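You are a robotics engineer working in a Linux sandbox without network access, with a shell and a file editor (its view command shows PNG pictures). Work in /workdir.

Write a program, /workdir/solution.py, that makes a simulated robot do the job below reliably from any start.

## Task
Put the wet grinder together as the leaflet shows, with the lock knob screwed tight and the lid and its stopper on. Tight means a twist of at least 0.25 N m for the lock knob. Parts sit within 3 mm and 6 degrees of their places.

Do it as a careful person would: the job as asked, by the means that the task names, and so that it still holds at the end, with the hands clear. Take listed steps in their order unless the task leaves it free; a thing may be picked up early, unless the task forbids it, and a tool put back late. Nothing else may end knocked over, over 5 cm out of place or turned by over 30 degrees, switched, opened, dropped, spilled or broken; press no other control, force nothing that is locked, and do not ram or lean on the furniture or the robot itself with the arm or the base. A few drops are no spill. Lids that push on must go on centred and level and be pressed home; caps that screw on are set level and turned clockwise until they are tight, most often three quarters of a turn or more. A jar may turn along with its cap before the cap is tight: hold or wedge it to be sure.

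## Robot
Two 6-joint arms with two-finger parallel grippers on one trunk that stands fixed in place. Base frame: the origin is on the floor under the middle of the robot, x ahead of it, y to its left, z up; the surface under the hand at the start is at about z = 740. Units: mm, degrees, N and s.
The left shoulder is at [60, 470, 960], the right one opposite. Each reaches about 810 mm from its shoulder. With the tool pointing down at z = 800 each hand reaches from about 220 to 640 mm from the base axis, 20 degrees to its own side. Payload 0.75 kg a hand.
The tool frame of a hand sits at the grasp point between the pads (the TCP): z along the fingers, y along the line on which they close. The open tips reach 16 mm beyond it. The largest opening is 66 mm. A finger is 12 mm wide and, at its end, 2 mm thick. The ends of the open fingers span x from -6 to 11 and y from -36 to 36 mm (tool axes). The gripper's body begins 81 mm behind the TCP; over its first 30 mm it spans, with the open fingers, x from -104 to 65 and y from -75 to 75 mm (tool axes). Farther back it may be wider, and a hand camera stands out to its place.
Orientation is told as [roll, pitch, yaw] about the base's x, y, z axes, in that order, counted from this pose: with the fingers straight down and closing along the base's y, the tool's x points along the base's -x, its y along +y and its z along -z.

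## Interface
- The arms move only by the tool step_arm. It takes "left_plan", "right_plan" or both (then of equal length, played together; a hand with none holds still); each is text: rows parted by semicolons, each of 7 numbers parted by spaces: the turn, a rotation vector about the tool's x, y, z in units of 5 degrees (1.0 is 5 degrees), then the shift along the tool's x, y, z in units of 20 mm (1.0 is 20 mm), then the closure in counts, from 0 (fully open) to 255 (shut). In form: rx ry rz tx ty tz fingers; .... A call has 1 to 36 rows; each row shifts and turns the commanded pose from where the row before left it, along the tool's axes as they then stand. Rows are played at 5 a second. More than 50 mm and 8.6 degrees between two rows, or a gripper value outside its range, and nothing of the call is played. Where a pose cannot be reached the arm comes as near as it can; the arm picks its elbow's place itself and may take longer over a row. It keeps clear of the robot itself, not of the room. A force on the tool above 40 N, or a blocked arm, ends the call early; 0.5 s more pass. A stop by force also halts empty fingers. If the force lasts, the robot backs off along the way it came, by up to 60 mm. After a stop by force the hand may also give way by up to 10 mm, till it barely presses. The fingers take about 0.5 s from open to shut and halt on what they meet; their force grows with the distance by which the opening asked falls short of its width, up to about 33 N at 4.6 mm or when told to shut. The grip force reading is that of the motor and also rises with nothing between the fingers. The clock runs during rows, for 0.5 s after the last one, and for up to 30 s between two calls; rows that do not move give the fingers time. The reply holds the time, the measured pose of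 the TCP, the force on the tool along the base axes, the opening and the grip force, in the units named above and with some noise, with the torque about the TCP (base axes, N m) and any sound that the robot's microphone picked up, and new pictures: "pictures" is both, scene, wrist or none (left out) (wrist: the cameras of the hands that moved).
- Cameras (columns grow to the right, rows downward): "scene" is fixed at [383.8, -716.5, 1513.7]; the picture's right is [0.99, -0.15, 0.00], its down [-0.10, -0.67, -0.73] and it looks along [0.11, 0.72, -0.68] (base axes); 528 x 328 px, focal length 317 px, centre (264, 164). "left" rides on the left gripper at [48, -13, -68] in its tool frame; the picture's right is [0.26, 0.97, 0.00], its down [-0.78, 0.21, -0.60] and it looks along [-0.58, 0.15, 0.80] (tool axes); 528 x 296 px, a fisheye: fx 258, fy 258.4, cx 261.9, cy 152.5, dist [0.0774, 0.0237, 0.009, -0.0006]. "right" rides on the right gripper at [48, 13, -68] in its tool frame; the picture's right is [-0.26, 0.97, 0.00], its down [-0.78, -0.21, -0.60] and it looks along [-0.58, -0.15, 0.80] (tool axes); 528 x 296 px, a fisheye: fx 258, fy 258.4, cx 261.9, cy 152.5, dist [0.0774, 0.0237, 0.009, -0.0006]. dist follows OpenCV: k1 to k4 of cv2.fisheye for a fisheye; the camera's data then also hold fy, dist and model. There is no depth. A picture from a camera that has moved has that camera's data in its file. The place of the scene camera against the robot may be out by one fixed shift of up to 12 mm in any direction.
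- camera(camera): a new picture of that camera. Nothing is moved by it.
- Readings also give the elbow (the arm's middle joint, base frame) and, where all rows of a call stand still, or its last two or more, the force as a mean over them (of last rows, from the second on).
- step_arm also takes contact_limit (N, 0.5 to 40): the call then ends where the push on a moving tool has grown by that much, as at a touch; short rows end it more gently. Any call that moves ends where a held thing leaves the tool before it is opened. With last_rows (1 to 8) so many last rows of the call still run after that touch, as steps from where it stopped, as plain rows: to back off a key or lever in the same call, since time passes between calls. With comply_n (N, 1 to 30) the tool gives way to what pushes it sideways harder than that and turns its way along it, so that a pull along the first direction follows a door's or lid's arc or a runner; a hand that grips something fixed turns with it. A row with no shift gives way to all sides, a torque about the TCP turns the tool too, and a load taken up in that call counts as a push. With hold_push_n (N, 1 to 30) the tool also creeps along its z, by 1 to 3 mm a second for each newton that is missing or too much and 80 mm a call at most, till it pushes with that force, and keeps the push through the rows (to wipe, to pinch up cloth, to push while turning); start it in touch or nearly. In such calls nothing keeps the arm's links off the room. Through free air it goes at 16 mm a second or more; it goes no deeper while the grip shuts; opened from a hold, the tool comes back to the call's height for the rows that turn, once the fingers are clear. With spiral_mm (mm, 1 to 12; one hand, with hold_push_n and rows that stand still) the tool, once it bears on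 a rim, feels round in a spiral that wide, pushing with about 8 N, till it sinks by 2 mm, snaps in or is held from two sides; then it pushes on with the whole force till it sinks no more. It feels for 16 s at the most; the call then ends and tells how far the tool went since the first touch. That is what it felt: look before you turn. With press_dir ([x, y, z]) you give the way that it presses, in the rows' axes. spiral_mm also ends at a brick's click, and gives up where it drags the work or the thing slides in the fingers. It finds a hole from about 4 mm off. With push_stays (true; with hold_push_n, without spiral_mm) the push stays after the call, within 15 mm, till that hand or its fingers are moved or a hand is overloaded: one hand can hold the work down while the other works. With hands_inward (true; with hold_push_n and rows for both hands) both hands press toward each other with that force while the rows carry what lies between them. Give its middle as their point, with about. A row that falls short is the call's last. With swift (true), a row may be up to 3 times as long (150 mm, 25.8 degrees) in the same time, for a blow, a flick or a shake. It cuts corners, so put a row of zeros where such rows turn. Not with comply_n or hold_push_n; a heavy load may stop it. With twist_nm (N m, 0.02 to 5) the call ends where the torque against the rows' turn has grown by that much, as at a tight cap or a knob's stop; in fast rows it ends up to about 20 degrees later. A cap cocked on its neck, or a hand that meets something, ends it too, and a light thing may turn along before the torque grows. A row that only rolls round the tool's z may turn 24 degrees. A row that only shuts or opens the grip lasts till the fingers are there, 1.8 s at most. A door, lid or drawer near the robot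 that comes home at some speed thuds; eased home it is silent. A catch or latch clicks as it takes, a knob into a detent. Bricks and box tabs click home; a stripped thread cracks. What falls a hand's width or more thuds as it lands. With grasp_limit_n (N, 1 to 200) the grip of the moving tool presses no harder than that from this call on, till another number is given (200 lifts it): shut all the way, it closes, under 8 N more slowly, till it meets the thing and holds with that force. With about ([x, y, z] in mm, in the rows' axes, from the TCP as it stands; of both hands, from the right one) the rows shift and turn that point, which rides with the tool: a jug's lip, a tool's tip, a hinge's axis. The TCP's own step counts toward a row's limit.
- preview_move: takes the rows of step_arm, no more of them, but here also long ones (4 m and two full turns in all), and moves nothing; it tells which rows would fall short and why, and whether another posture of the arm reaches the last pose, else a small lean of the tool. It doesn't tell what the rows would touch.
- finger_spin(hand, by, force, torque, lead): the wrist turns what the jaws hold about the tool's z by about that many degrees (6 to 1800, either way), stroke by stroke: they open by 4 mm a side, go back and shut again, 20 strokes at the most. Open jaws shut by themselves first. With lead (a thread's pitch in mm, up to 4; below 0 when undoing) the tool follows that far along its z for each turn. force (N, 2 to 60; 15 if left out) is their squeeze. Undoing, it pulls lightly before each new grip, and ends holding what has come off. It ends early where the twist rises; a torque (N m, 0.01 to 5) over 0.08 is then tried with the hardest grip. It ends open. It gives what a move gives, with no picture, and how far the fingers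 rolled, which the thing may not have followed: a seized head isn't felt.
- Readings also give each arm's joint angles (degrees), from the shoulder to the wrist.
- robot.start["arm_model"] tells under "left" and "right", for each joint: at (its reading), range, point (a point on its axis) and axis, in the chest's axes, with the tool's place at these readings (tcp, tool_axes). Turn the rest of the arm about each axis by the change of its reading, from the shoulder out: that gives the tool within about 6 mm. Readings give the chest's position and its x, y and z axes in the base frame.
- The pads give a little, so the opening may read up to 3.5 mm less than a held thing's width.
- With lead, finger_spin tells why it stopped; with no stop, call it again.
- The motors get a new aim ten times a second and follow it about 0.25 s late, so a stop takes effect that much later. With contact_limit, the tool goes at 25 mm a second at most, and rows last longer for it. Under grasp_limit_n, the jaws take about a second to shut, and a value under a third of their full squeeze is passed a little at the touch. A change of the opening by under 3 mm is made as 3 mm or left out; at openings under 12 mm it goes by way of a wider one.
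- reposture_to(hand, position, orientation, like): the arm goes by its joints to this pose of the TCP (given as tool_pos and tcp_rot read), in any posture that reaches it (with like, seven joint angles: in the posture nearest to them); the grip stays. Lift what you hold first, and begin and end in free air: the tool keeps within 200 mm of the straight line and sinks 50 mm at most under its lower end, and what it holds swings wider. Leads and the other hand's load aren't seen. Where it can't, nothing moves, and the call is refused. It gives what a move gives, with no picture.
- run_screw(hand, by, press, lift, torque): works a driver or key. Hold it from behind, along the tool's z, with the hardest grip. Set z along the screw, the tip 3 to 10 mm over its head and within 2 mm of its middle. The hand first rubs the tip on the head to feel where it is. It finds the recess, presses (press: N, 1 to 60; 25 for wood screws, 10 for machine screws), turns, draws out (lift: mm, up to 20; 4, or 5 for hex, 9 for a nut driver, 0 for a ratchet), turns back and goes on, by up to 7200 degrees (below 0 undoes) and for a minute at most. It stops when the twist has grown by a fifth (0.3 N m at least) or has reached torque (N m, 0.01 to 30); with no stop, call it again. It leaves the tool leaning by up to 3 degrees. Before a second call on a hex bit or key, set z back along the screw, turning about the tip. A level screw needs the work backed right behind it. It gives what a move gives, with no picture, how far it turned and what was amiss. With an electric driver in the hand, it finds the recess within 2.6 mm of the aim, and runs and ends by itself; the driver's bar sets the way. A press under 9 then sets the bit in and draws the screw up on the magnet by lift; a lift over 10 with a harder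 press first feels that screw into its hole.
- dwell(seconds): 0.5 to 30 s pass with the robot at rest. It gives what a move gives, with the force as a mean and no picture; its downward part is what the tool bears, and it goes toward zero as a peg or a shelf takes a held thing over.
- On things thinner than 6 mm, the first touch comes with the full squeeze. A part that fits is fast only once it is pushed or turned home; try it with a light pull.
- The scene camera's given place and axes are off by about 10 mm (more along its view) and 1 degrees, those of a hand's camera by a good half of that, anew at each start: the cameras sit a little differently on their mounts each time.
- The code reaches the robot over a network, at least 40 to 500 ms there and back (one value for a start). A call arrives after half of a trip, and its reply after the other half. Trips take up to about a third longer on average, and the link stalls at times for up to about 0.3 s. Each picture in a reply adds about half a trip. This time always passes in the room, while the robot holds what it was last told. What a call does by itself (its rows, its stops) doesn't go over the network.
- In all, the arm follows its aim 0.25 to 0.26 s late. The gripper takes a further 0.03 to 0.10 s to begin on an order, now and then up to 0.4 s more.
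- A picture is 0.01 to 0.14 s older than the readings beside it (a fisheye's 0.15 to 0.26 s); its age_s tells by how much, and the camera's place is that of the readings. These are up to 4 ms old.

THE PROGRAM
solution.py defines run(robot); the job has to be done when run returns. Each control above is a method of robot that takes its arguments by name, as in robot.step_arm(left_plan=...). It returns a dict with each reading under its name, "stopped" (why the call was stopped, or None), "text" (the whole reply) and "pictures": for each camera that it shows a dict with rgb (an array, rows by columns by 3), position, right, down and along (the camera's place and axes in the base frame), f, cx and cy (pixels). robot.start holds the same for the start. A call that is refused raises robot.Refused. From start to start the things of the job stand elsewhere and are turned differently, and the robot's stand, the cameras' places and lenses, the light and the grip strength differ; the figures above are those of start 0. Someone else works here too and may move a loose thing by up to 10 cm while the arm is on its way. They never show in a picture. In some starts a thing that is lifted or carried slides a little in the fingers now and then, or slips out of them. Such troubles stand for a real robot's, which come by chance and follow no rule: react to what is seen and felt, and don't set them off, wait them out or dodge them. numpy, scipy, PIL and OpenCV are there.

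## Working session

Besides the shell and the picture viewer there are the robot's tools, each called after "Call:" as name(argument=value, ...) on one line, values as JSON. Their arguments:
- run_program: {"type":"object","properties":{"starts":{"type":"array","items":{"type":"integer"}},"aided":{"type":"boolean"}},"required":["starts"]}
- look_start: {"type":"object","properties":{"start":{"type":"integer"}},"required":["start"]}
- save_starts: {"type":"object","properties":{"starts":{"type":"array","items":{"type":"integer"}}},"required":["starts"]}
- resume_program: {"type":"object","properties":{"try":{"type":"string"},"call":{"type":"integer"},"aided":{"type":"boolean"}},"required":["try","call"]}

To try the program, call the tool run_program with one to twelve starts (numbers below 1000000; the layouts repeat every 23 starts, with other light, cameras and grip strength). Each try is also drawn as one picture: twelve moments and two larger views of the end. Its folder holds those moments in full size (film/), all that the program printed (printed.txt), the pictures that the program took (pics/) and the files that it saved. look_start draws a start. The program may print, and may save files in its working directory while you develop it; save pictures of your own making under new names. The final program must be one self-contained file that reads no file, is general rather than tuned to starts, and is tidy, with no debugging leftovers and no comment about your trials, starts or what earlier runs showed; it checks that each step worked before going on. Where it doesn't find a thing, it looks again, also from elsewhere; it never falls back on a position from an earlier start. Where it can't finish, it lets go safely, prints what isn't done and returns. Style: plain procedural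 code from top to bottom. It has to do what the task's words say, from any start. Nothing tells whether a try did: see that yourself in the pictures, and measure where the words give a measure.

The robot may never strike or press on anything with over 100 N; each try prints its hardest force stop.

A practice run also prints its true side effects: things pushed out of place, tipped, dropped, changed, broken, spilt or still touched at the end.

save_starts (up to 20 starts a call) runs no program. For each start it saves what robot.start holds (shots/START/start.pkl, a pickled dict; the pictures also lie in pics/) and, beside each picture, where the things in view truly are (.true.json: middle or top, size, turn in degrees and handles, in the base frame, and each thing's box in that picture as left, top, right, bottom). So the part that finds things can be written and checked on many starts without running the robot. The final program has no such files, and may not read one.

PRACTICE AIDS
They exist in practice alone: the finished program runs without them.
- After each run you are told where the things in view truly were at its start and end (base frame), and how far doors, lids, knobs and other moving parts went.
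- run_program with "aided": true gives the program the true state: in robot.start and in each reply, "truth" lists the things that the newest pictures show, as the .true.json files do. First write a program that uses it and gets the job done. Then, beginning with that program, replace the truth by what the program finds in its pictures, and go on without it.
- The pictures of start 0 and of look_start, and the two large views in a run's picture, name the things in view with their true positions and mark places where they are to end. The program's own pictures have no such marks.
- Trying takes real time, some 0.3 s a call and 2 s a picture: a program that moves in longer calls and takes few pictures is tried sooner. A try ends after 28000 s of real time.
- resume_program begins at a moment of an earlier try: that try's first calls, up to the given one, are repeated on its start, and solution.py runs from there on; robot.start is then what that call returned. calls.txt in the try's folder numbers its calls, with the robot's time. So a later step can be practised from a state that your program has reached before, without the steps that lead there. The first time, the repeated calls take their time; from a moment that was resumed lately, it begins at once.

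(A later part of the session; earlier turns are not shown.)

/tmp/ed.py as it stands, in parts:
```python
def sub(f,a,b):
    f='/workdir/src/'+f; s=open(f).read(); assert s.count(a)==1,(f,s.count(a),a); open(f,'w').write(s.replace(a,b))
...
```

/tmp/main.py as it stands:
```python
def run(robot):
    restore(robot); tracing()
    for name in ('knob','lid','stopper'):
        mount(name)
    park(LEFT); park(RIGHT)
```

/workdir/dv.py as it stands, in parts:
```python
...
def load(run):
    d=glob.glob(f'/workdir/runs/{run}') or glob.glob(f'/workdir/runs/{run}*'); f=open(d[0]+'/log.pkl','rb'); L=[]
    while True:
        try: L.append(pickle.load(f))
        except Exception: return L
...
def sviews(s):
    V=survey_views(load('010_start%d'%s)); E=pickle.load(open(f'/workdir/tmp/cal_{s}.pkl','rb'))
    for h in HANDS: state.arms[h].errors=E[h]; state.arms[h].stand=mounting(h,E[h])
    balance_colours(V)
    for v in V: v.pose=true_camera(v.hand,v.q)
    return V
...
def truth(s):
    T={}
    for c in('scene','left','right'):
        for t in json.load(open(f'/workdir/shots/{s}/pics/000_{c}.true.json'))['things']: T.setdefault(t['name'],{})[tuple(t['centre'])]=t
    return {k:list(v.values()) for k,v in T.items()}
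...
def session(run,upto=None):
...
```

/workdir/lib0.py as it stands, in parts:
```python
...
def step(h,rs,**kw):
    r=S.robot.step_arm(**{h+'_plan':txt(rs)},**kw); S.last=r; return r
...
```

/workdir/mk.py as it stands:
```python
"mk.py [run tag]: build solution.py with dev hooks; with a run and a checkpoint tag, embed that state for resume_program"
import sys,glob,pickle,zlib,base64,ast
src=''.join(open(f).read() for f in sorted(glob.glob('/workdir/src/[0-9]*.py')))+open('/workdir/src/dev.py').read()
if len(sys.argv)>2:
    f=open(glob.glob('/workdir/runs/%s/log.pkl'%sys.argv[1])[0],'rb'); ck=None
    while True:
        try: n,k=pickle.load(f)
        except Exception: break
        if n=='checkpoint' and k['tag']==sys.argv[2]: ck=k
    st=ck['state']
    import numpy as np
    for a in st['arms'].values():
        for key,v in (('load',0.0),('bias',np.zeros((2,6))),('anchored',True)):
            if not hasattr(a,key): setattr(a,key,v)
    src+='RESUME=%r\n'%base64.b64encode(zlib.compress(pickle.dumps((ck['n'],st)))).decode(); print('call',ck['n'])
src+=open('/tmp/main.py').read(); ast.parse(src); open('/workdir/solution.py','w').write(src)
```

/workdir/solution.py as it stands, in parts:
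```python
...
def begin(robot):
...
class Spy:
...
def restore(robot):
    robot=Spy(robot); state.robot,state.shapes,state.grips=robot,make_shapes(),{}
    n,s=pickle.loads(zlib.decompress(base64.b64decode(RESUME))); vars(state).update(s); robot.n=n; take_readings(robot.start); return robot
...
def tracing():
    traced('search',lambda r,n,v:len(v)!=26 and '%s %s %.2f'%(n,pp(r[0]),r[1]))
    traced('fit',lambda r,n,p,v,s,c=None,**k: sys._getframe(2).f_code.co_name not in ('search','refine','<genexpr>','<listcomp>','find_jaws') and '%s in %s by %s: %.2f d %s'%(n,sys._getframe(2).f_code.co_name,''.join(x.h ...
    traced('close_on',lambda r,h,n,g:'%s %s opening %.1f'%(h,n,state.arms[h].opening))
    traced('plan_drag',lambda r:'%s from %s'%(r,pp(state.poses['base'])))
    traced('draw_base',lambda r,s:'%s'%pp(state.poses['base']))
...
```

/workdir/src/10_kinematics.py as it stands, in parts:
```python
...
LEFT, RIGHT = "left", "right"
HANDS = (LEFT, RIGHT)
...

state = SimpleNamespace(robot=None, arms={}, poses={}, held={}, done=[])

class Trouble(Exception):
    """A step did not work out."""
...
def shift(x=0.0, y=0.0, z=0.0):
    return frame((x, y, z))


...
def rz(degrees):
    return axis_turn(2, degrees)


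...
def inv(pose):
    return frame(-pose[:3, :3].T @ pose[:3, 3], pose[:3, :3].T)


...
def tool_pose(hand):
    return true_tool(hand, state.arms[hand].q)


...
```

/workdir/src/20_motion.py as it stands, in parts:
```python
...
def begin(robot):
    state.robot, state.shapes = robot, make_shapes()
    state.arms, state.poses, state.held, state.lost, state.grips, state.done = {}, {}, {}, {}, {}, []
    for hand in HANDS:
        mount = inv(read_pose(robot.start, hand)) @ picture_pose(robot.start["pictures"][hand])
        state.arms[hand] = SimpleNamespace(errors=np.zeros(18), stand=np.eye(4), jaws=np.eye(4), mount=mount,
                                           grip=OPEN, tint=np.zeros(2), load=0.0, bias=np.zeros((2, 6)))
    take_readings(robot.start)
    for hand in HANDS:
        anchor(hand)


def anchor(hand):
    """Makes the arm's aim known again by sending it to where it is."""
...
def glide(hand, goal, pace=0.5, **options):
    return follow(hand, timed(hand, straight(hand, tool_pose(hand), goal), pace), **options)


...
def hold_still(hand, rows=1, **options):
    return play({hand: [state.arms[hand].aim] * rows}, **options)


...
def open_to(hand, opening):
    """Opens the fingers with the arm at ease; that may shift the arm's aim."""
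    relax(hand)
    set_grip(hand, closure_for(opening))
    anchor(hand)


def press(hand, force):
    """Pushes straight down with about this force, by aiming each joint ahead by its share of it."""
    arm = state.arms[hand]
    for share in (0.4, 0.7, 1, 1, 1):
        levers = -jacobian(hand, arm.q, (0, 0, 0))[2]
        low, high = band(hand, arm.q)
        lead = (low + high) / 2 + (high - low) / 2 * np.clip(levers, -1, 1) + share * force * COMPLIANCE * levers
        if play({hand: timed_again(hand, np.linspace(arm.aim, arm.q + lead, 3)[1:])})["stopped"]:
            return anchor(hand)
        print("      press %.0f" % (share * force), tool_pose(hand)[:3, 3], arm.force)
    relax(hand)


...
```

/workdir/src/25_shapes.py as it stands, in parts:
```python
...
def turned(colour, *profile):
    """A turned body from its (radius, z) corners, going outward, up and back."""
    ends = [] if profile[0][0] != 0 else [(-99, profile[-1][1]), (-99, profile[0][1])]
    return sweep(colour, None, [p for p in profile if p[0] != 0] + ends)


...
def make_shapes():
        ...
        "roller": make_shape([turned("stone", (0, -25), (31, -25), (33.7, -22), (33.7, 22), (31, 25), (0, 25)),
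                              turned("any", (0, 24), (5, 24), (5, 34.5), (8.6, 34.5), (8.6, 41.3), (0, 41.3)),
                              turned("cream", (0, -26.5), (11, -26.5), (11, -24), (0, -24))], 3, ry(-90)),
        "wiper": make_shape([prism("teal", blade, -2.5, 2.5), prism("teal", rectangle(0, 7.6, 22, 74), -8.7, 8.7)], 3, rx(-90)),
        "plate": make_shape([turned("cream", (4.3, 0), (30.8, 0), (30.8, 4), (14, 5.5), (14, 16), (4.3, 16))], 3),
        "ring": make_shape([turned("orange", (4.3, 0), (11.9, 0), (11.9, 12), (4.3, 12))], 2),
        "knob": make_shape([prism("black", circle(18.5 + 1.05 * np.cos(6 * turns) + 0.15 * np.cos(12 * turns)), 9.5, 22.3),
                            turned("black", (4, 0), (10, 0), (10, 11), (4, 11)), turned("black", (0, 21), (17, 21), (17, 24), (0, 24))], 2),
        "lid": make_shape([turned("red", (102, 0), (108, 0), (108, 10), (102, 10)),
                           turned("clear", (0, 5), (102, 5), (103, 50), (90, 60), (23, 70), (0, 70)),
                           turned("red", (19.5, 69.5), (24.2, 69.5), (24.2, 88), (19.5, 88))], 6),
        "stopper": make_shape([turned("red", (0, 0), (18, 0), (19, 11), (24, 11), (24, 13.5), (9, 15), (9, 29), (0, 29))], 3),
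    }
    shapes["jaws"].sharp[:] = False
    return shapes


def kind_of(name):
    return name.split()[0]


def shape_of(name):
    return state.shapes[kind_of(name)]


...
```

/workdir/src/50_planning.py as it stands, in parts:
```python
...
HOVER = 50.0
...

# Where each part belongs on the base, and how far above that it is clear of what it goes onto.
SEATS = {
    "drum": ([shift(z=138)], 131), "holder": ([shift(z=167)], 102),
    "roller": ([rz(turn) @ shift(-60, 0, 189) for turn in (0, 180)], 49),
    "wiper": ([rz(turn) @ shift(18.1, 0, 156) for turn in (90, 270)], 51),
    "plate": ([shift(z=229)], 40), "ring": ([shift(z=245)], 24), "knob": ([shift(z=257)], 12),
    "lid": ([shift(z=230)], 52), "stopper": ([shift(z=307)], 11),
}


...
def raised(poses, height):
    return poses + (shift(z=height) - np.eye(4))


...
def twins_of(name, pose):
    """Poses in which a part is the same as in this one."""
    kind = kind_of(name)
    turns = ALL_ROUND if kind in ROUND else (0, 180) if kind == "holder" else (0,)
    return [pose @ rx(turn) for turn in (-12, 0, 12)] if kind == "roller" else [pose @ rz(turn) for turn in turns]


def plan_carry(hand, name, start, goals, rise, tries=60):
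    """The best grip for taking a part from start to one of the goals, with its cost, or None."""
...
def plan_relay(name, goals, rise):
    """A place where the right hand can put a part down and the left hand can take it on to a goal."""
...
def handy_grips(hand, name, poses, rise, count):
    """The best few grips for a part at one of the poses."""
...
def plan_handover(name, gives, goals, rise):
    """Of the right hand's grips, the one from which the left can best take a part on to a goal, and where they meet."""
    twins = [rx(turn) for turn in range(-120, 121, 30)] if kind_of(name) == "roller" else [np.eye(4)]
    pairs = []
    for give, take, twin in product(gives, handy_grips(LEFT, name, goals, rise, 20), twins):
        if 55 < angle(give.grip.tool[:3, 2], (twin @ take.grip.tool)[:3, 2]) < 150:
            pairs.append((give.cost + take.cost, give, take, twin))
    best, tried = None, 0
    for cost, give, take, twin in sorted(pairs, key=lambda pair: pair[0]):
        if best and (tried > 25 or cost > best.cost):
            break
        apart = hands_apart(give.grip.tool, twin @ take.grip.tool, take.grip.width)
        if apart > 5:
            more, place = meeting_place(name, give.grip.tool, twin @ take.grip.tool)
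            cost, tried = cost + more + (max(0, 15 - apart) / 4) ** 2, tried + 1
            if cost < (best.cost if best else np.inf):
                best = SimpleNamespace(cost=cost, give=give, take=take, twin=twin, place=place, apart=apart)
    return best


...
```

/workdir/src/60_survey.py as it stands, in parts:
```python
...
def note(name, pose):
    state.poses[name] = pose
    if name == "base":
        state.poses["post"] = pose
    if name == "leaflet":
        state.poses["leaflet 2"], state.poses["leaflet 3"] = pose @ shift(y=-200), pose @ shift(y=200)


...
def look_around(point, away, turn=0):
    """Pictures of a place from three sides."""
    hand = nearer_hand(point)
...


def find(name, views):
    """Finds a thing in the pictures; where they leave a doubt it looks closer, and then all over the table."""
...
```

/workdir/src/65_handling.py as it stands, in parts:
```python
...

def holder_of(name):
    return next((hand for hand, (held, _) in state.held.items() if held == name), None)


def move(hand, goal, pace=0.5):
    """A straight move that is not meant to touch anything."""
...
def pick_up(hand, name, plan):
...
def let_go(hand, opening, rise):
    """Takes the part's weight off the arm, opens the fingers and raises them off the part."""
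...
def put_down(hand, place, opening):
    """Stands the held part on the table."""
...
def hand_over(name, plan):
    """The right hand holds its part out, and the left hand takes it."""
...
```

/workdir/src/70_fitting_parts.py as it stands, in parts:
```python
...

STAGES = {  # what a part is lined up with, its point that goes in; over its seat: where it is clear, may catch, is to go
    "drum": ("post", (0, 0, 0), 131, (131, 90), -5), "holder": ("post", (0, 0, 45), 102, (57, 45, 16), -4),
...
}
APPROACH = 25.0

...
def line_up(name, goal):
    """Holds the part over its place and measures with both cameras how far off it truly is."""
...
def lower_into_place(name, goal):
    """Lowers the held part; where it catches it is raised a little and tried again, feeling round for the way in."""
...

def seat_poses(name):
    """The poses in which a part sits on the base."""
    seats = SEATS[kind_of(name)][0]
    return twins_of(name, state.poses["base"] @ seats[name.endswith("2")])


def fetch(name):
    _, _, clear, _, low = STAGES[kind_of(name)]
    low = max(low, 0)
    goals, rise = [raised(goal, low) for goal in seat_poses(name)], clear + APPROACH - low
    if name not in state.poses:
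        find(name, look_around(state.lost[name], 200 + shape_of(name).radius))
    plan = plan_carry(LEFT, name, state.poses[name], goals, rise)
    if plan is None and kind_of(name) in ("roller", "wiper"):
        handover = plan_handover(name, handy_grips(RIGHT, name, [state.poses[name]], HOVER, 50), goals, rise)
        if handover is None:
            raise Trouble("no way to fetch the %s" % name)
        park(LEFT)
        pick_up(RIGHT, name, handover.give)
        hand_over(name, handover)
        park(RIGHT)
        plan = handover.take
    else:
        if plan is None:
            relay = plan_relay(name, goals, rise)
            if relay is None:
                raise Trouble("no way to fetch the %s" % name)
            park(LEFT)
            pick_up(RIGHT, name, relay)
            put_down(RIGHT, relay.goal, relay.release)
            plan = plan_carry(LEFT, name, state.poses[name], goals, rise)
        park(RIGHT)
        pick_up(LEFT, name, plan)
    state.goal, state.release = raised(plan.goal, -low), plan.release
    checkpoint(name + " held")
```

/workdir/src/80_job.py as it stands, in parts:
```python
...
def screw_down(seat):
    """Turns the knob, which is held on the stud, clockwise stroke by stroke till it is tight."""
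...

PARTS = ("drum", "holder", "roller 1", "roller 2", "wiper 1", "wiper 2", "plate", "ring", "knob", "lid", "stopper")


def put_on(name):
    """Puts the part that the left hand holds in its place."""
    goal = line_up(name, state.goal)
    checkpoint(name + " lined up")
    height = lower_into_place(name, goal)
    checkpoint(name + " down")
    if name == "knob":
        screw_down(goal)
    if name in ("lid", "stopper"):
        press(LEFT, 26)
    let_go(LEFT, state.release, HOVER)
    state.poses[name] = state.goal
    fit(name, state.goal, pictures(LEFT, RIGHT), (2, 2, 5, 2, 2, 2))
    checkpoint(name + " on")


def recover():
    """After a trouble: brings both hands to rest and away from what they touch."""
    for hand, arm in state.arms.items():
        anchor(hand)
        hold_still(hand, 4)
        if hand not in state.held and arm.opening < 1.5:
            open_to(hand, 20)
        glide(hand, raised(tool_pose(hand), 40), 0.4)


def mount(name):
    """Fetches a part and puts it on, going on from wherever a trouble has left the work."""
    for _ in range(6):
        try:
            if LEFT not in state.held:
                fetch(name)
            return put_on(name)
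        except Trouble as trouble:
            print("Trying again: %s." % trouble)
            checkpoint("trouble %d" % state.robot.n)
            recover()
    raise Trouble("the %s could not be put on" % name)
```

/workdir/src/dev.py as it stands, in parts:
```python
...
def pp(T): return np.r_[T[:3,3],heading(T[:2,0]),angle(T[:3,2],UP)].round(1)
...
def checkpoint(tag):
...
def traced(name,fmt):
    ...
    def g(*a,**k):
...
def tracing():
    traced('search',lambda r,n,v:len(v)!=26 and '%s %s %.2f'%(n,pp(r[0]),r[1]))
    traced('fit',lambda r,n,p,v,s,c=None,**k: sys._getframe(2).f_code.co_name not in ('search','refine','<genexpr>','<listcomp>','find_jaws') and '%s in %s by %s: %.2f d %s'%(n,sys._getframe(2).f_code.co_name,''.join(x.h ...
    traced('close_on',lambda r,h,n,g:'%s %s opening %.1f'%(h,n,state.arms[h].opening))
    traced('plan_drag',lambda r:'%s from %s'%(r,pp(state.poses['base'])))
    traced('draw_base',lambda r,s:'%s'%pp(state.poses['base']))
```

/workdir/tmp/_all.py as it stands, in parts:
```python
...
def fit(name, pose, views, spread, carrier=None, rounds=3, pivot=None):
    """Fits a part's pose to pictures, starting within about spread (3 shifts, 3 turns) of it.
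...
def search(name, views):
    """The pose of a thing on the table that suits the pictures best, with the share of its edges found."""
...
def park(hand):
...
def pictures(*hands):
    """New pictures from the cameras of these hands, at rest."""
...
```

View /workdir/tmp/a.png

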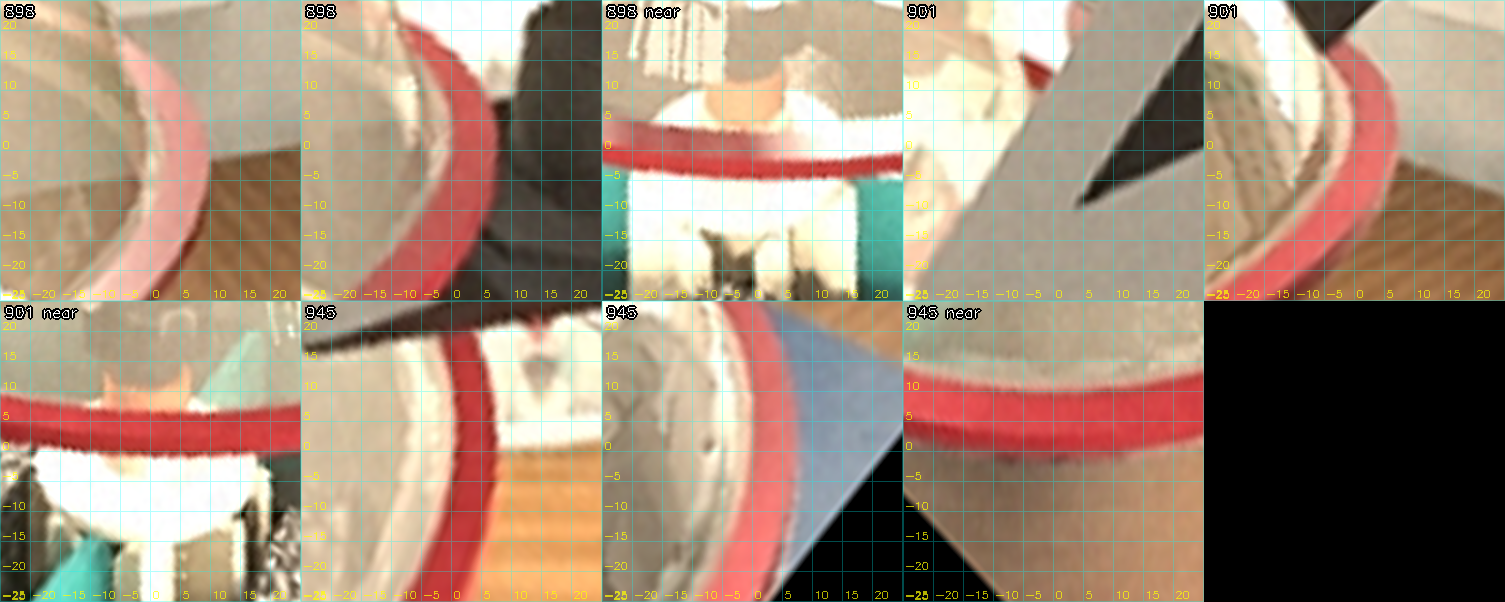

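```bash
cd /workdir && cat > /tmp/e4.py <<'E'
exec(open('/tmp/ed.py').read())
sub('25_shapes.py','''turned("red", (102, 0), (108, 0), (108, 10), (102, 10)),
                           turned("clear", (0, 5), (102, 5), (103, 50), (90, 60), (23, 70), (0, 70)),''','''turned("red", (99.5, 7.5), (107.5, 7.5), (107.5, 10.7), (99.5, 10.7)),
                           turned("clear", (0, 0), (99, 0), (99, 50), (90, 60), (23, 70), (0, 70)),''')
sub('50_planning.py','''SEATS = {
    "drum": ([shift(z=138)], 131), "holder": ([shift(z=167)], 102),
    "roller": ([rz(turn) @ shift(-60, 0, 189) for turn in (0, 180)], 49),
    "wiper": ([rz(turn) @ shift(18.1, 0, 156) for turn in (90, 270)], 51),
    "plate": ([shift(z=229)], 40), "ring": ([shift(z=245)], 24), "knob": ([shift(z=257)], 12),
    "lid": ([shift(z=230)], 52), "stopper": ([shift(z=307)], 11),
}
''','')
sub('50_planning.py','''
# Where each part belongs on the base, and how far above that it is clear of what it goes onto.
''','')
sub('50_planning.py',', place=place, apart=apart)',', place=place)')
sub('20_motion.py','''        print("      press %.0f" % (share * force), tool_pose(hand)[:3, 3], arm.force)
''','')
sub('20_motion.py','''state.arms, state.poses, state.held, state.lost, state.grips, state.done = {}, {}, {}, {}, {}, []''','''state.arms, state.poses, state.held, state.lost, state.grips, state.mounted = {}, {}, {}, {}, {}, {}''')
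sub('10_kinematics.py','''state = SimpleNamespace(robot=None, arms={}, poses={}, held={}, done=[])''','''state = SimpleNamespace()''')
sub('60_survey.py','''        state.poses["post"] = pose
''','''        state.poses.update({"post": pose}, **{part: pose @ seat for part, seat in state.mounted.items()})
''')
sub('65_handling.py','''def holder_of(name):
    return next((hand for hand, (held, _) in state.held.items() if held == name), None)


''','')
s=open('/workdir/src/70_fitting_parts.py').read()
i=s.index('STAGES = {'); j=s.index('APPROACH = ')
s=s[:i]+'''SEATS = {  # the parts in their order, with their poses on the base
    "drum": shift(z=138), "holder": shift(z=167), "roller 1": shift(-59, 0, 188), "roller 2": rz(180) @ shift(-59, 0, 188),
    "wiper 1": rz(90) @ shift(18.1, 0, 155), "wiper 2": rz(270) @ shift(18.1, 0, 155), "plate": shift(z=229),
    "ring": shift(z=245), "knob": shift(z=257), "lid": shift(z=226), "stopper": shift(z=303.5),
}
STAGES = {  # what a part is lined up with, its point that goes in; over its seat: where it is clear, may catch, is to go
    "drum": ("post", (0, 0, 0), 131, (131, 90), -5), "holder": ("post", (0, 0, 45), 102, (57, 45, 16), -4),
    "roller": ("holder", (38, 0, 0), 50, (50,), 21), "wiper": ("holder", (4, 0, 22), 52, (52,), -4),
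    "plate": ("post", (0, 0, 0), 40, (40,), 3), "ring": ("post", (0, 0, 0), 24, (24,), 3),
    "knob": ("post", (0, 0, 0), 12, (15,), 3), "lid": ("drum", (0, 0, 0), 55, (8,), -5),
    "stopper": ("lid", (0, 0, 0), 11, (11,), -4),
}
'''+s[j:]
s=s[:s.index('def seat_poses')]+'''def fetch(name):
    """One step toward having a part in the left hand; what that cannot reach, the right hand brings over."""
    _, _, clear, _, low = STAGES[kind_of(name)]
    low = max(low, 0)
    goals, rise = raised(np.array(twins_of(name, state.poses["base"] @ SEATS[name])), low), clear + APPROACH - low
    handed = kind_of(name) in ("roller", "wiper")
    if RIGHT in state.held:
        if not handed:
            return put_down(RIGHT, state.transfer.goal, state.transfer.release)
        plan = state.transfer.take
    else:
        if name not in state.poses:
            find(name, look_around(state.lost[name], 200 + shape_of(name).radius))
        plan = plan_carry(LEFT, name, state.poses[name], goals, rise)
    if plan is None:
        state.transfer = (plan_handover(name, handy_grips(RIGHT, name, [state.poses[name]], HOVER, 50), goals, rise)
                          if handed else plan_relay(name, goals, rise))
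        if state.transfer is None:
            raise Trouble("no way to fetch the %s" % name)
        park(LEFT)
        return pick_up(RIGHT, name, state.transfer.give if handed else state.transfer)
    state.seat, state.release = inv(state.poses["base"]) @ raised(plan.goal, -low), plan.release
    if RIGHT in state.held:
        hand_over(name, state.transfer)
        park(RIGHT)
    else:
        park(RIGHT)
        pick_up(LEFT, name, plan)
    checkpoint(name + " held")


'''
open('/workdir/src/70_fitting_parts.py','w').write(s)
s=open('/workdir/src/80_job.py').read()
s=s[:s.index('PARTS = (')]+'''def put_on(name):
    """Puts the part that the left hand holds in its place."""
    goal = line_up(name, state.poses["base"] @ state.seat)
    checkpoint(name + " lined up")
    height = lower_into_place(name, goal)
    if height > max(STAGES[kind_of(name)][4], 0) + (8 if name == "knob" else 4.5):
        raise Trouble("the %s stays %.0f mm too high" % (name, height))
    if name == "knob":
        screw_down(goal)
    if name in ("lid", "stopper"):
        press(LEFT, 23)
    let_go(LEFT, state.release, HOVER)
    state.mounted[name] = state.seat
    note("base", state.poses["base"])
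    fit(name, goal, pictures(LEFT, RIGHT)[:1], (2, 2, 6, 2, 2, 30 if name == "knob" else 3))
    checkpoint(name + " on")


def mount(name):
    for _ in range(7):
        if LEFT in state.held:
            return put_on(name)
        fetch(name)
    raise Trouble("the %s does not get into the left hand" % name)


def recover():
    """Brings both hands to rest, draws the empty ones back and raises what is held."""
    for hand in sorted(HANDS, key=lambda hand: hand in state.held):
        anchor(hand)
        hold_still(hand, 4)
        if hand in state.held:
            glide(hand, raised(tool_pose(hand), 40), 0.3)
        else:
            open_to(hand, state.arms[hand].opening + 8)
            glide(hand, tool_pose(hand) @ shift(z=-40), 0.4)


def persist(step, *arguments):
    """Does a step, going on from wherever a trouble has left it."""
    for attempt in range(8):
        try:
            if attempt:
                recover()
            return step(*arguments)
        except (Trouble, state.robot.Refused) as trouble:
            print("Trouble: %s." % trouble)
            checkpoint("trouble %d" % state.robot.n)
    raise Trouble("too many troubles")


def work():
    try:
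        if "base" not in state.poses:
            persist(take_stock)
            checkpoint("stock")
        if not state.mounted and not state.held:
            persist(bring_base_near)
            checkpoint("base")
        for name in SEATS:
            if name not in state.mounted:
                persist(mount, name)
        for hand in HANDS:
            persist(park, hand)
        print("DONE")
    except Trouble:
        print("Not put on: %s." % ", ".join(name for name in SEATS if name not in state.mounted))


'''
open('/workdir/src/80_job.py','w').write(s)
sub('dev.py','''    traced('close_on\'''','''    traced('xx',None) if 0 else 0
    traced('close_on\'''')
E
python3 /tmp/e4.py; sed -i "/traced('xx'/d" src/dev.py
cat > /tmp/t_lid.py <<'E'
exec(open('/workdir/dv.py').read())
for s in (0,1,2,5,8,14):
    if glob.glob('runs/012_start%d'%s): L,V=session('012_start%d'%s)
    else: V=sviews(s)
    state.poses,state.table_edge=pickle.load(open(f'tmp/poses_{s}.pkl','rb')); old=state.poses.pop('lid')
    p,sh=search('lid',V); print(s,pp(p),pp(old),sh,truth(s).get('grinder lid',[{}])[0].get('centre'))
E
OMP_NUM_THREADS=1 python3 /tmp/t_lid.py
```

```text
0 [637.84 500.88 748.62  -0.     0.71] [639.59 501.31 748.57   0.     0.28] 0.5064239667653184 [645.0, 496.0, 792.0]
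1 [630.98 381.55 748.01   0.     0.45] [632.08 381.54 747.87  -0.     0.21] 0.5323488429954055 [632.0, 380.0, 792.0]
2 [591.86 385.54 748.42   0.     0.32] [593.87 385.44 748.15  -0.     0.62] 0.5584132983730765 [597.0, 383.0, 792.0]
5 [678.8  540.89 746.97  -0.06   3.81] [680.28 541.77 748.5   -0.14   5.96] 0.5135103081534708 [681.0, 541.0, 790.0]
8 [647.66 425.57 748.86  -0.     0.47] [648.11 425.71 748.83   0.     0.2 ] 0.5648708886343055 [644.0, 428.0, 792.0]
14 [632.61 497.87 748.93  -0.     0.26] [633.36 498.21 749.     0.     0.23] 0.489254866793802 [631.0, 497.0, 792.0]
```

```bash
cd /workdir && cat > /tmp/fresh.py <<'E'
def run(robot):
    begin(Spy(robot)); tracing(); work()
E
cat > /tmp/resume.py <<'E'
def run(robot):
    restore(robot); tracing(); work()
E
cp /tmp/fresh.py /tmp/main.py; python3 mk.py; python3 -m pyflakes solution.py 2>/dev/null | head
```

```text
(no output)
```

Call:
run_program(starts=[1,2,3,4])

```text
start 1: the program ran to its end; ended at 353 s after 215 calls; force stops 3, the hardest at 40 N; side effects: grinder drum is still touched; picture: runs/026_start1/film.png
truly, at the start (base frame, mm): grinder base middle [518.0, 92.0, 875.0], turned 93.0 degrees; grinder drum middle [392.0, 411.0, 795.0], turned 83.0 degrees; roller holder middle [648.0, -122.0, 776.0], turned 15.0 degrees; stone roller middle [419.0, -137.0, 782.0], turned -90.0 degrees; batter wiper middle [390.0, -368.0, 785.0], turned -90.0 degrees; stone roller middle [419.0, -242.0, 782.0], turned -90.0 degrees; batter wiper middle [450.0, -368.0, 785.0], turned -90.0 degrees; pressure plate middle [650.0, -247.0, 752.0], turned -51.0 degrees; buffer ring middle [753.0, -295.0, 746.0], turned 17.0 degrees; grinder lid middle [632.0, 380.0, 792.0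], turned 83.0 degrees; lid stopper middle [529.0, -329.0, 763.0], turned -163.0 degrees; lock knob middle [574.0, -400.0, 760.0], turned 34.0 degrees; draining board middle [490.0, -260.0, 751.0], turned -90.0 degrees
truly, at the end (base frame, mm): grinder base middle [439.0, 135.0, 875.0], turned 92.0 degrees; grinder drum middle [415.0, 156.0, 1124.0], turned 119.0 degrees; roller holder middle [648.0, -122.0, 776.0], turned 15.0 degrees; stone roller middle [419.0, -137.0, 782.0], turned -90.0 degrees; batter wiper middle [390.0, -368.0, 785.0], turned -90.0 degrees; stone roller middle [419.0, -242.0, 782.0], turned -90.0 degrees; batter wiper middle [450.0, -368.0, 785.0], turned -90.0 degrees; pressure plate middle [650.0, -247.0, 752.0], turned -51.0 degrees; buffer ring middle [753.0, -295.0, 746.0], turned 17.0 degrees; grinder lid middle [632.0, 380.0, 792.0], turned 83.0 degrees; lid stopper middle [529.0, -329.0, 763.0], turned -163.0 degrees; lock knob middle [574.0, -400.0, 760.0], turned 34.0 degrees
rom [438.5 134.2 739.3  91.9   0.2]
== base: call 78 t 169 cpu 37
   [84] fit drum in confirm by l: 0.55 d [ 0.5  0.1 -0.   0.3  0.2 -0. ]
   [86] fit drum in confirm by l: 0.51 d [-0.6  1.3 -0.4 -0.3 -0.1 -0. ]
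   [94] close_on left drum opening 25.7
   [96] fit drum in measure_grasp by l: 0.40 d [-0.1  0.3  0.7  0.1 -0.4 -0. ]
== drum held: call 96 t 197 cpu 37
   [109] fit drum in measure_grasp by rrl: 0.41 d [-0.3  0.3  2.7 -0.   0.8 -0.2]
   [109] fit drum in misplacement by r: 0.52 d [-0.7 -1.3  1.7 -0.  -0.   0. ]
   [109] fit post in misplacement by r: 0.75 d [-0.   0.5  1.3 -0.  -0.  -0. ]
   [109] fit drum in misplacement by r: 0.35 d [ 1.4 -0.4  0.1 -0.   0.   0. ]
   [109] fit post in misplacement by r: 0.56 d [-0.2  0.4  0.5  0.   0.   0. ]
   [109] fit drum in misplacement by l: 0.44 d [-0.2  0.3  0.6  0.   0.  -0. ]
   [109] fit post in misplacement by l: 0.00 d [0. 0. 0. 0. 0. 0.]
   error [-0.41 -1.64  0.19] views 61 apart
== drum lined up: call 109 t 224 cpu 40
   [125] at 131 aside [0. 0.] miss [-0.2 -0.1 -2.9 -1.7 -2.2  0.1] short 0.0 push -0.9
   [147] at 90 aside [0. 0.] miss [ 0.4  0.3  1.4 -2.2 -2.9  0. ] short 0.0 push -0.4
   [148] on: short 88.8 push 6.2 [ -1.31   0.84 -83.77  -2.08  -2.52   0.02]
Trouble: the drum stays 84 mm too high.
== trouble 148: call 148 t 259 cpu 40
   [158] stopped: stopped in row 10 (left hand): the force on the tool passed its limit at 40 N (the readings are from after the stop); the commanded pose is now the measured one
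Trouble: the left arm was stopped on its way.
== trouble 159: call 159 t 275 cpu 40
Trouble: no free way for the left arm.
== trouble 168: call 168 t 287 cpu 41
Trouble: no free way for the left arm.
== trouble 177: call 177 t 301 cpu 42
   [186] stopped: stopped in row 5 (left hand): the force on the tool passed its limit at 40 N (the readings are from after the stop); the commanded pose is now the measured one
Trouble: no free way for the left arm.
== trouble 187: call 187 t 314 cpu 42
Trouble: no free way for the left arm.
== trouble 196: call 196 t 326 cpu 43
   [205] stopped: stopped in row 5 (left hand): the force on the tool passed its limit at 40 N (the readings are from after the stop); the commanded pose is now the measured one
Trouble: no free way for the left arm.
== trouble 206: call 206 t 340 cpu 45
Trouble: no free way for the left arm.
== trouble 215: call 215 t 353 cpu 45
Not put on: drum, holder, roller 1, roller 2, wiper 1, wiper 2, plate, ring, knob, lid, stopper.

start 2: the program ran to its end; ended at 405 s after 212 calls; force stops 3, the hardest at 40 N; side effects: grinder drum is still touched; picture: runs/026_start2/film.png
truly, at the start (base frame, mm): grinder base middle [457.0, 79.0, 875.0], turned 80.0 degrees; grinder drum middle [318.0, 416.0, 795.0], turned 73.0 degrees; roller holder middle [596.0, -125.0, 776.0], turned -3.0 degrees; stone roller middle [369.0, -137.0, 782.0], turned -90.0 degrees; batter wiper middle [340.0, -368.0, 785.0], turned -90.0 degrees; stone roller middle [369.0, -242.0, 782.0], turned -90.0 degrees; batter wiper middle [400.0, -368.0, 785.0], turned -90.0 degrees; pressure plate middle [659.0, -227.0, 748.0], turned -122.0 degrees; buffer ring middle [525.0, -119.0, 754.0], turned -97.0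 degrees; grinder lid middle [597.0, 383.0, 792.0], turned 91.0 degrees; lid stopper middle [470.0, -260.0, 763.0], turned 11.0 degrees; lock knob middle [632.0, -352.0, 752.0], turned 16.0 degrees; draining board middle [475.0, 380.0, 744.0], turned -89.0 degrees; draining board middle [440.0, -260.0, 751.0], turned -90.0 degrees
truly, at the end (base frame, mm): grinder base middle [422.0, 111.0, 875.0], turned 78.0 degrees; grinder drum middle [435.0, 138.0, 1114.0], turned 123.0 degrees; roller holder middle [596.0, -125.0, 776.0], turned -3.0 degrees; stone roller middle [369.0, -137.0, 782.0], turned -90.0 degrees; batter wiper middle [340.0, -368.0, 785.0], turned -90.0 degrees; stone roller middle [369.0, -242.0, 782.0], turned -90.0 degrees; batter wiper middle [400.0, -368.0, 785.0], turned -90.0 degrees; pressure plate middle [659.0, -227.0, 748.0], turned -122.0 degrees; buffer ring middle [525.0, -119.0, 754.0], turned -97.0 degrees; grinder lid middle [597.0, 383.0, 792.0], turned 91.0 degrees; lid stopper middle [470.0, -260.0, 763.0], turned 11.0 degrees; lock knob middle [632.0, -352.0, 752.0], turned 16.0 degrees
.6 739.2  77.6   0.2]
== base: call 72 t 183 cpu 36
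   [78] fit drum in confirm by l: 0.59 d [ 0.2 -0.2  0.1  0.2 -0.1  0. ]
   [80] fit drum in confirm by l: 0.55 d [-0.6  1.2 -0.4 -0.5 -0.1  0. ]
   [90] close_on left drum opening 25.4
   [92] fit drum in measure_grasp by l: 0.44 d [ 0.9 -0.1  4.2 -0.1 -0.2 -0. ]
== drum held: call 92 t 217 cpu 37
   [104] fit drum in measure_grasp by rrl: 0.41 d [-0.7  0.   0.6 -0.3 -0.  -0.3]
   [104] fit drum in misplacement by r: 0.52 d [-0.7 -1.7  1.2  0.   0.   0. ]
   [104] fit post in misplacement by r: 0.57 d [-0.4  0.2  0.6  0.  -0.   0. ]
   [104] fit drum in misplacement by r: 0.48 d [ 4.1  2.7  0.3 -0.   0.   0. ]
   [104] fit post in misplacement by r: 0.47 d [-0.7  0.2 -0.5  0.   0.   0. ]
   [104] fit drum in misplacement by l: 0.50 d [-0.7  0.9  0.1 -0.   0.   0. ]
   [104] fit post in misplacement by l: 0.00 d [0. 0. 0. 0. 0. 0.]
   error [ 0.35 -0.44  1.57] views 68 apart
== drum lined up: call 104 t 244 cpu 38
   [113] at 131 aside [0. 0.] miss [ 0.1  0.3 -0.4 -1.9 -1.5 -0.2] short 0.0 push -0.0
   [136] at 90 aside [0. 0.] miss [-0.4  1.3 -1.2 -2.5 -2.2 -0.2] short 0.0 push 0.1
   [137] on: short 89.3 push 6.6 [ -0.41  -0.1  -84.3   -2.86  -2.25  -0.14]
Trouble: the drum stays 84 mm too high.
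== trouble 137: call 137 t 282 cpu 39
   [147] stopped: stopped in row 14 (left hand): the force on the tool passed its limit at 40 N (the readings are from after the stop); the commanded pose is now the measured one
Trouble: the left arm was stopped on its way.
== trouble 148: call 148 t 301 cpu 39
   [158] stopped: stopped in row 8 (left hand): the force on the tool passed its limit at 40 N (the readings are from after the stop); the commanded pose is now the measured one
Trouble: the left arm was stopped on its way.
== trouble 159: call 159 t 319 cpu 39
Trouble: no free way for the left arm.
== trouble 168: call 168 t 334 cpu 40
Trouble: no free way for the left arm.
== trouble 177: call 177 t 348 cpu 40
Trouble: no free way for the left arm.
== trouble 186: call 186 t 362 cpu 41
Trouble: no free way for the right arm.
== trouble 201: call 201 t 387 cpu 42
   [211] stopped: stopped in row 9 (left hand): the force on the tool passed its limit at 40 N (the readings are from after the stop); the commanded pose is now the measured one
Trouble: the left arm was stopped on its way.
== trouble 212: call 212 t 405 cpu 42
Not put on: drum, holder, roller 1, roller 2, wiper 1, wiper 2, plate, ring, knob, lid, stopper.

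start 3: the program ran to its end; ended at 2210 s after 1521 calls; force stops 0; side effects: none; picture: runs/026_start3/film.png
truly, at the start (base frame, mm): grinder base middle [503.0, 125.0, 875.0], turned -90.0 degrees; grinder drum middle [383.0, 507.0, 795.0], turned 9.0 degrees; roller holder middle [690.0, -132.0, 771.0], turned -97.0 degrees; stone roller middle [419.0, -137.0, 782.0], turned -90.0 degrees; batter wiper middle [390.0, -368.0, 785.0], turned -90.0 degrees; stone roller middle [419.0, -242.0, 782.0], turned -90.0 degrees; batter wiper middle [450.0, -368.0, 785.0], turned -90.0 degrees; pressure plate middle [682.0, -236.0, 748.0], turned -90.0 degrees; buffer ring middle [544.0, -117.0, 754.0], turned -95.0 degrees; grinder lid middle [644.0, 400.0, 792.0], turned 85.0 degrees; lid stopper middle [506.0, -242.0, 763.0], turned 42.0 degrees; lock knob middle [528.0, -404.0, 760.0], turned 87.0 degrees; draining board middle [490.0, -260.0, 751.0], turned -90.0 degrees; draining board middle [523.0, 411.0, 744.0], turned -95.0 degrees
truly, at the end (base frame, mm): grinder base middle [448.0, 155.0, 875.0], turned -93.0 degrees; grinder drum middle [450.0, 155.0, 925.0], turned -68.0 degrees; roller holder middle [450.0, 154.0, 938.0], turned -91.0 degrees; stone roller middle [450.0, 205.0, 927.0], turned 89.0 degrees; batter wiper middle [508.0, 152.0, 931.0], turned -2.0 degrees; stone roller middle [448.0, 102.0, 928.0], turned -92.0 degrees; batter wiper middle [392.0, 155.0, 931.0], turned 179.0 degrees; pressure plate middle [449.0, 155.0, 977.0], turned -162.0 degrees; buffer ring middle [450.0, 156.0, 991.0], turned -175.0 degrees; grinder lid middle [451.0, 154.0, 1010.0], turned 52.0 degrees; lid stopper middle [450.0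, 154.0, 1059.0], turned 51.0 degrees; lock knob middle [450.0, 155.0, 1009.0], turned 92.0 degrees; draining board middle [523.0, 411.0, 744.0], turned -95.0 degrees; draining board middle [490.0, -260.0, 751.0], turned -90.0 degrees; lunch carrier leaflet middle [-40.0, 691.0, 1113.0], turned 0.0 degrees
0.39 d [ 0.3 -0.6 -1.   0.   0.   0. ]
   [1367] fit drum in misplacement by r: 0.59 d [ 0.5 -0.7  0.6  0.   0.  -0. ]
   [1367] fit lid in misplacement by r: 0.53 d [-1.1 -0.7  0.7 -0.  -0.  -0. ]
   [1367] fit drum in misplacement by r: 0.62 d [ 0.3 -0.3  0.1 -0.  -0.   0. ]
   [1367] fit lid in misplacement by l: 0.49 d [-1.1  0.1  0.5 -0.   0.   0. ]
   [1367] fit drum in misplacement by l: 0.00 d [0. 0. 0. 0. 0. 0.]
   error [-0.17 -0.13 -0.73] views 72 apart
== lid lined up: call 1367 t 2014 cpu 107
   [1399] at 8 aside [0. 0.] miss [-1.3  0.5 -2.  -1.  -0.3 -0.4] short 0.0 push 1.7
   [1406] on: short 4.2 push 3.8 [-1.5   0.98  0.84 -0.2   0.28 -0.27]
   [1417] fit lid in put_on by l: 0.80 d [ 0.6 -0.8 -0.4  0.3 -0.3  0.1]
== lid on: call 1417 t 2065 cpu 107
   [1423] fit stopper in confirm by r: 0.62 d [ 0.5  0.  -0.2  0.   0.1  0. ]
   [1425] fit stopper in confirm by r: 0.60 d [-0.   0.1 -0.1  0.   0.1 -0. ]
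   [1432] close_on right stopper opening 16.6
   [1434] fit stopper in measure_grasp by r: 0.60 d [ 1.7 -0.2 -0.1 -0.4  0.3 -0.1]
   [1437] fit stopper in measure_grasp by r: 0.60 d [ 0.  -0.  -0.  -0.2 -0.2  0. ]
   [1454] fit stopper in confirm by l: 0.41 d [ 0.3 -0.3 -0.6  0.1  0.1  0. ]
   [1456] fit stopper in confirm by l: 0.40 d [ 0.9 -1.1 -0.9  0.1  0.1  0. ]
   [1462] close_on left stopper opening 16.6
   [1464] fit stopper in measure_grasp by l: 0.28 d [ 0.1  0.2 -1.4 -0.5 -0.6  0.2]
== stopper held: call 1464 t 2133 cpu 109
   [1478] fit stopper in measure_grasp by rrl: 0.34 d [ 0.3 -0.1  0.3  0.4  0.3 -0.2]
   [1478] fit stopper in misplacement by r: 0.27 d [-0.3  0.3  0.   0.  -0.  -0. ]
   [1478] fit lid in misplacement by r: 0.30 d [ 0.8 -2.2  0.5 -0.   0.   0. ]
   [1478] fit stopper in misplacement by r: 0.35 d [ 0.8 -0.4  0.2  0.  -0.  -0. ]
   [1478] fit lid in misplacement by r: 0.41 d [-0.3 -1.3  1.  -0.   0.   0. ]
   [1478] fit stopper in misplacement by l: 0.42 d [-0.2 -0.4 -0.5 -0.  -0.   0. ]
   [1478] fit lid in misplacement by l: 0.66 d [ 0.4 -1.1  0.4  0.  -0.   0. ]
   error [-0.57  0.57 -0.57] views 86 apart
== stopper lined up: call 1478 t 2160 cpu 111
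   [1487] at 11 aside [0. 0.] miss [-0.   0.4 -0.3 -0.7 -0.7 -0.1] short 2.8 push 4.1
   [1498] at 11 aside [0. 0.] miss [-0.2  0.1 -1.  -0.2 -0.3 -0.3] short 0.0 push 2.6
   [1506] on: short 3.6 push 5.7 [-0.16  0.44  0.44  0.05  0.35  0.06]
   [1517] fit stopper in put_on by l: 0.50 d [-0.4 -0.2 -0.1  0.2  0.7  0. ]
== stopper on: call 1517 t 2201 cpu 112
DONE

start 4: the program ran to its end; ended at 1570 s after 1128 calls; force stops 0; side effects: none; picture: runs/026_start4/film.png
truly, at the start (base frame, mm): grinder base middle [532.0, 123.0, 875.0], turned -87.0 degrees; grinder drum middle [366.0, 504.0, 795.0], turned -35.0 degrees; roller holder middle [703.0, -151.0, 771.0], turned -119.0 degrees; stone roller middle [419.0, -137.0, 782.0], turned -90.0 degrees; batter wiper middle [390.0, -368.0, 785.0], turned -90.0 degrees; stone roller middle [419.0, -242.0, 782.0], turned -90.0 degrees; batter wiper middle [450.0, -368.0, 785.0], turned -90.0 degrees; pressure plate middle [613.0, -254.0, 756.0], turned 23.0 degrees; buffer ring middle [578.0, -89.0, 751.0], turned 1.0 degrees; grinder lid middle [646.0, 487.0, 792.0], turned -87.0 degrees; lid stopper middle [508.0, -305.0, 763.0], turned 90.0 degrees; lock knob middle [665.0, -402.0, 752.0], turned 58.0 degrees; draining board middle [512.0, 408.0, 744.0], turned -90.0 degrees; draining board middle [490.0, -260.0, 751.0], turned -90.0 degrees
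truly, at the end (base frame, mm): grinder base middle [446.0, 148.0, 875.0], turned -93.0 degrees; grinder drum middle [448.0, 148.0, 926.0], turned -105.0 degrees; roller holder middle [448.0, 147.0, 938.0], turned -91.0 degrees; stone roller middle [447.0, 199.0, 927.0], turned 91.0 degrees; batter wiper middle [506.0, 144.0, 931.0], turned -3.0 degrees; stone roller middle [446.0, 96.0, 927.0], turned -90.0 degrees; batter wiper middle [391.0, 151.0, 931.0], turned 177.0 degrees; pressure plate middle [449.0, 148.0, 977.0], turned 71.0 degrees; buffer ring middle [449.0, 148.0, 991.0], turned 129.0 degrees; grinder lid middle [646.0, 487.0, 792.0], turned -87.0 degrees; lid stopper middle [510.0, -305.0, 763.0], turned 90.0 degrees; lock knob middle [665.0, -402.0, 752.0], turned 58.0 degrees; draining board middle [492.0, -260.0, 751.0], turned -90.0 degrees; draining board middle [512.0, 408.0, 744.0], turned -90.0 degrees; lunch carrier leaflet middle [-40.0, 691.0, 1113.0], turned 0.0 degrees
t 0.0 push 1.6
   [912] on: short 0.0 push 0.2 [-0.92  0.17 -3.59 -0.63 -0.27 -0.2 ]
   [917] fit ring in put_on by l: 0.72 d [ 0.4  0.   1.6 -0.   0.   0. ]
== ring on: call 917 t 1215 cpu 74
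   [923] fit knob in confirm by r: 0.30 d [ 0.4  0.2  0.2 -0.  -0.   0.1]
   [925] fit knob in confirm by r: 0.17 d [-0.3  0.1  0.1 -0.   0.  -0.2]
Trouble: the knob is not where it was.
== trouble 925: call 925 t 1229 cpu 75
   [946] search knob [ 661.2 -403.3  740.    -2.2    0. ] 0.42
   [952] fit knob in confirm by r: 0.35 d [-0.2  0.3 -0.  -0.  -0.  -0.4]
   [954] fit knob in confirm by r: 0.17 d [ 0.1 -0.1  0.  -0.   0.  -0.3]
Trouble: the knob is not where it was.
== trouble 954: call 954 t 1279 cpu 80
   [975] search knob [ 661.3 -403.2  739.7   -2.5    0. ] 0.45
   [981] fit knob in confirm by r: 0.33 d [-0.2 -0.   0.1 -0.  -0.  -0.1]
   [983] fit knob in confirm by r: 0.19 d [-0.3 -0.1  0.1 -0.   0.  -0.2]
Trouble: the knob is not where it was.
== trouble 983: call 983 t 1330 cpu 85
   [1004] search knob [ 661.3 -403.2  740.    -2.7    0. ] 0.47
   [1010] fit knob in confirm by r: 0.31 d [-0.2  0.2  0.  -0.  -0.   0. ]
   [1012] fit knob in confirm by r: 0.18 d [-0.1  0.2 -0.   0.   0.  -0. ]
Trouble: the knob is not where it was.
== trouble 1012: call 1012 t 1376 cpu 86
   [1033] search knob [ 661.4 -403.3  740.    -2.6    0. ] 0.46
   [1039] fit knob in confirm by r: 0.32 d [-0.4  0.1  0.1 -0.  -0.   0.3]
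   [1041] fit knob in confirm by r: 0.18 d [-0.1  0.   0.1 -0.   0.  -0.2]
Trouble: the knob is not where it was.
== trouble 1041: call 1041 t 1423 cpu 88
   [1062] search knob [ 661.3 -403.3  740.1   -2.3    0. ] 0.43
   [1068] fit knob in confirm by r: 0.34 d [-0.3  0.4 -0.1 -0.  -0.  -0.2]
   [1070] fit knob in confirm by r: 0.18 d [-0.  -0.1  0.1 -0.   0.  -0.1]
Trouble: the knob is not where it was.
== trouble 1070: call 1070 t 1473 cpu 93
   [1091] search knob [ 661.3 -403.3  740.    -2.6    0. ] 0.44
   [1097] fit knob in confirm by r: 0.36 d [-0.3  0.2 -0.  -0.  -0.  -0.2]
   [1099] fit knob in confirm by r: 0.18 d [-0.   0.   0.  -0.  -0.   0.2]
Trouble: the knob is not where it was.
== trouble 1099: call 1099 t 1523 cpu 98
   [1120] search knob [ 661.3 -403.3  739.9   -2.7    0. ] 0.46
   [1126] fit knob in confirm by r: 0.32 d [-0.1  0.1  0.1 -0.  -0.   0.2]
   [1128] fit knob in confirm by r: 0.18 d [-0.3  0.1  0.1  0.  -0.  -0.2]
Trouble: the knob is not where it was.
== trouble 1128: call 1128 t 1570 cpu 100
Not put on: knob, lid, stopper.
```

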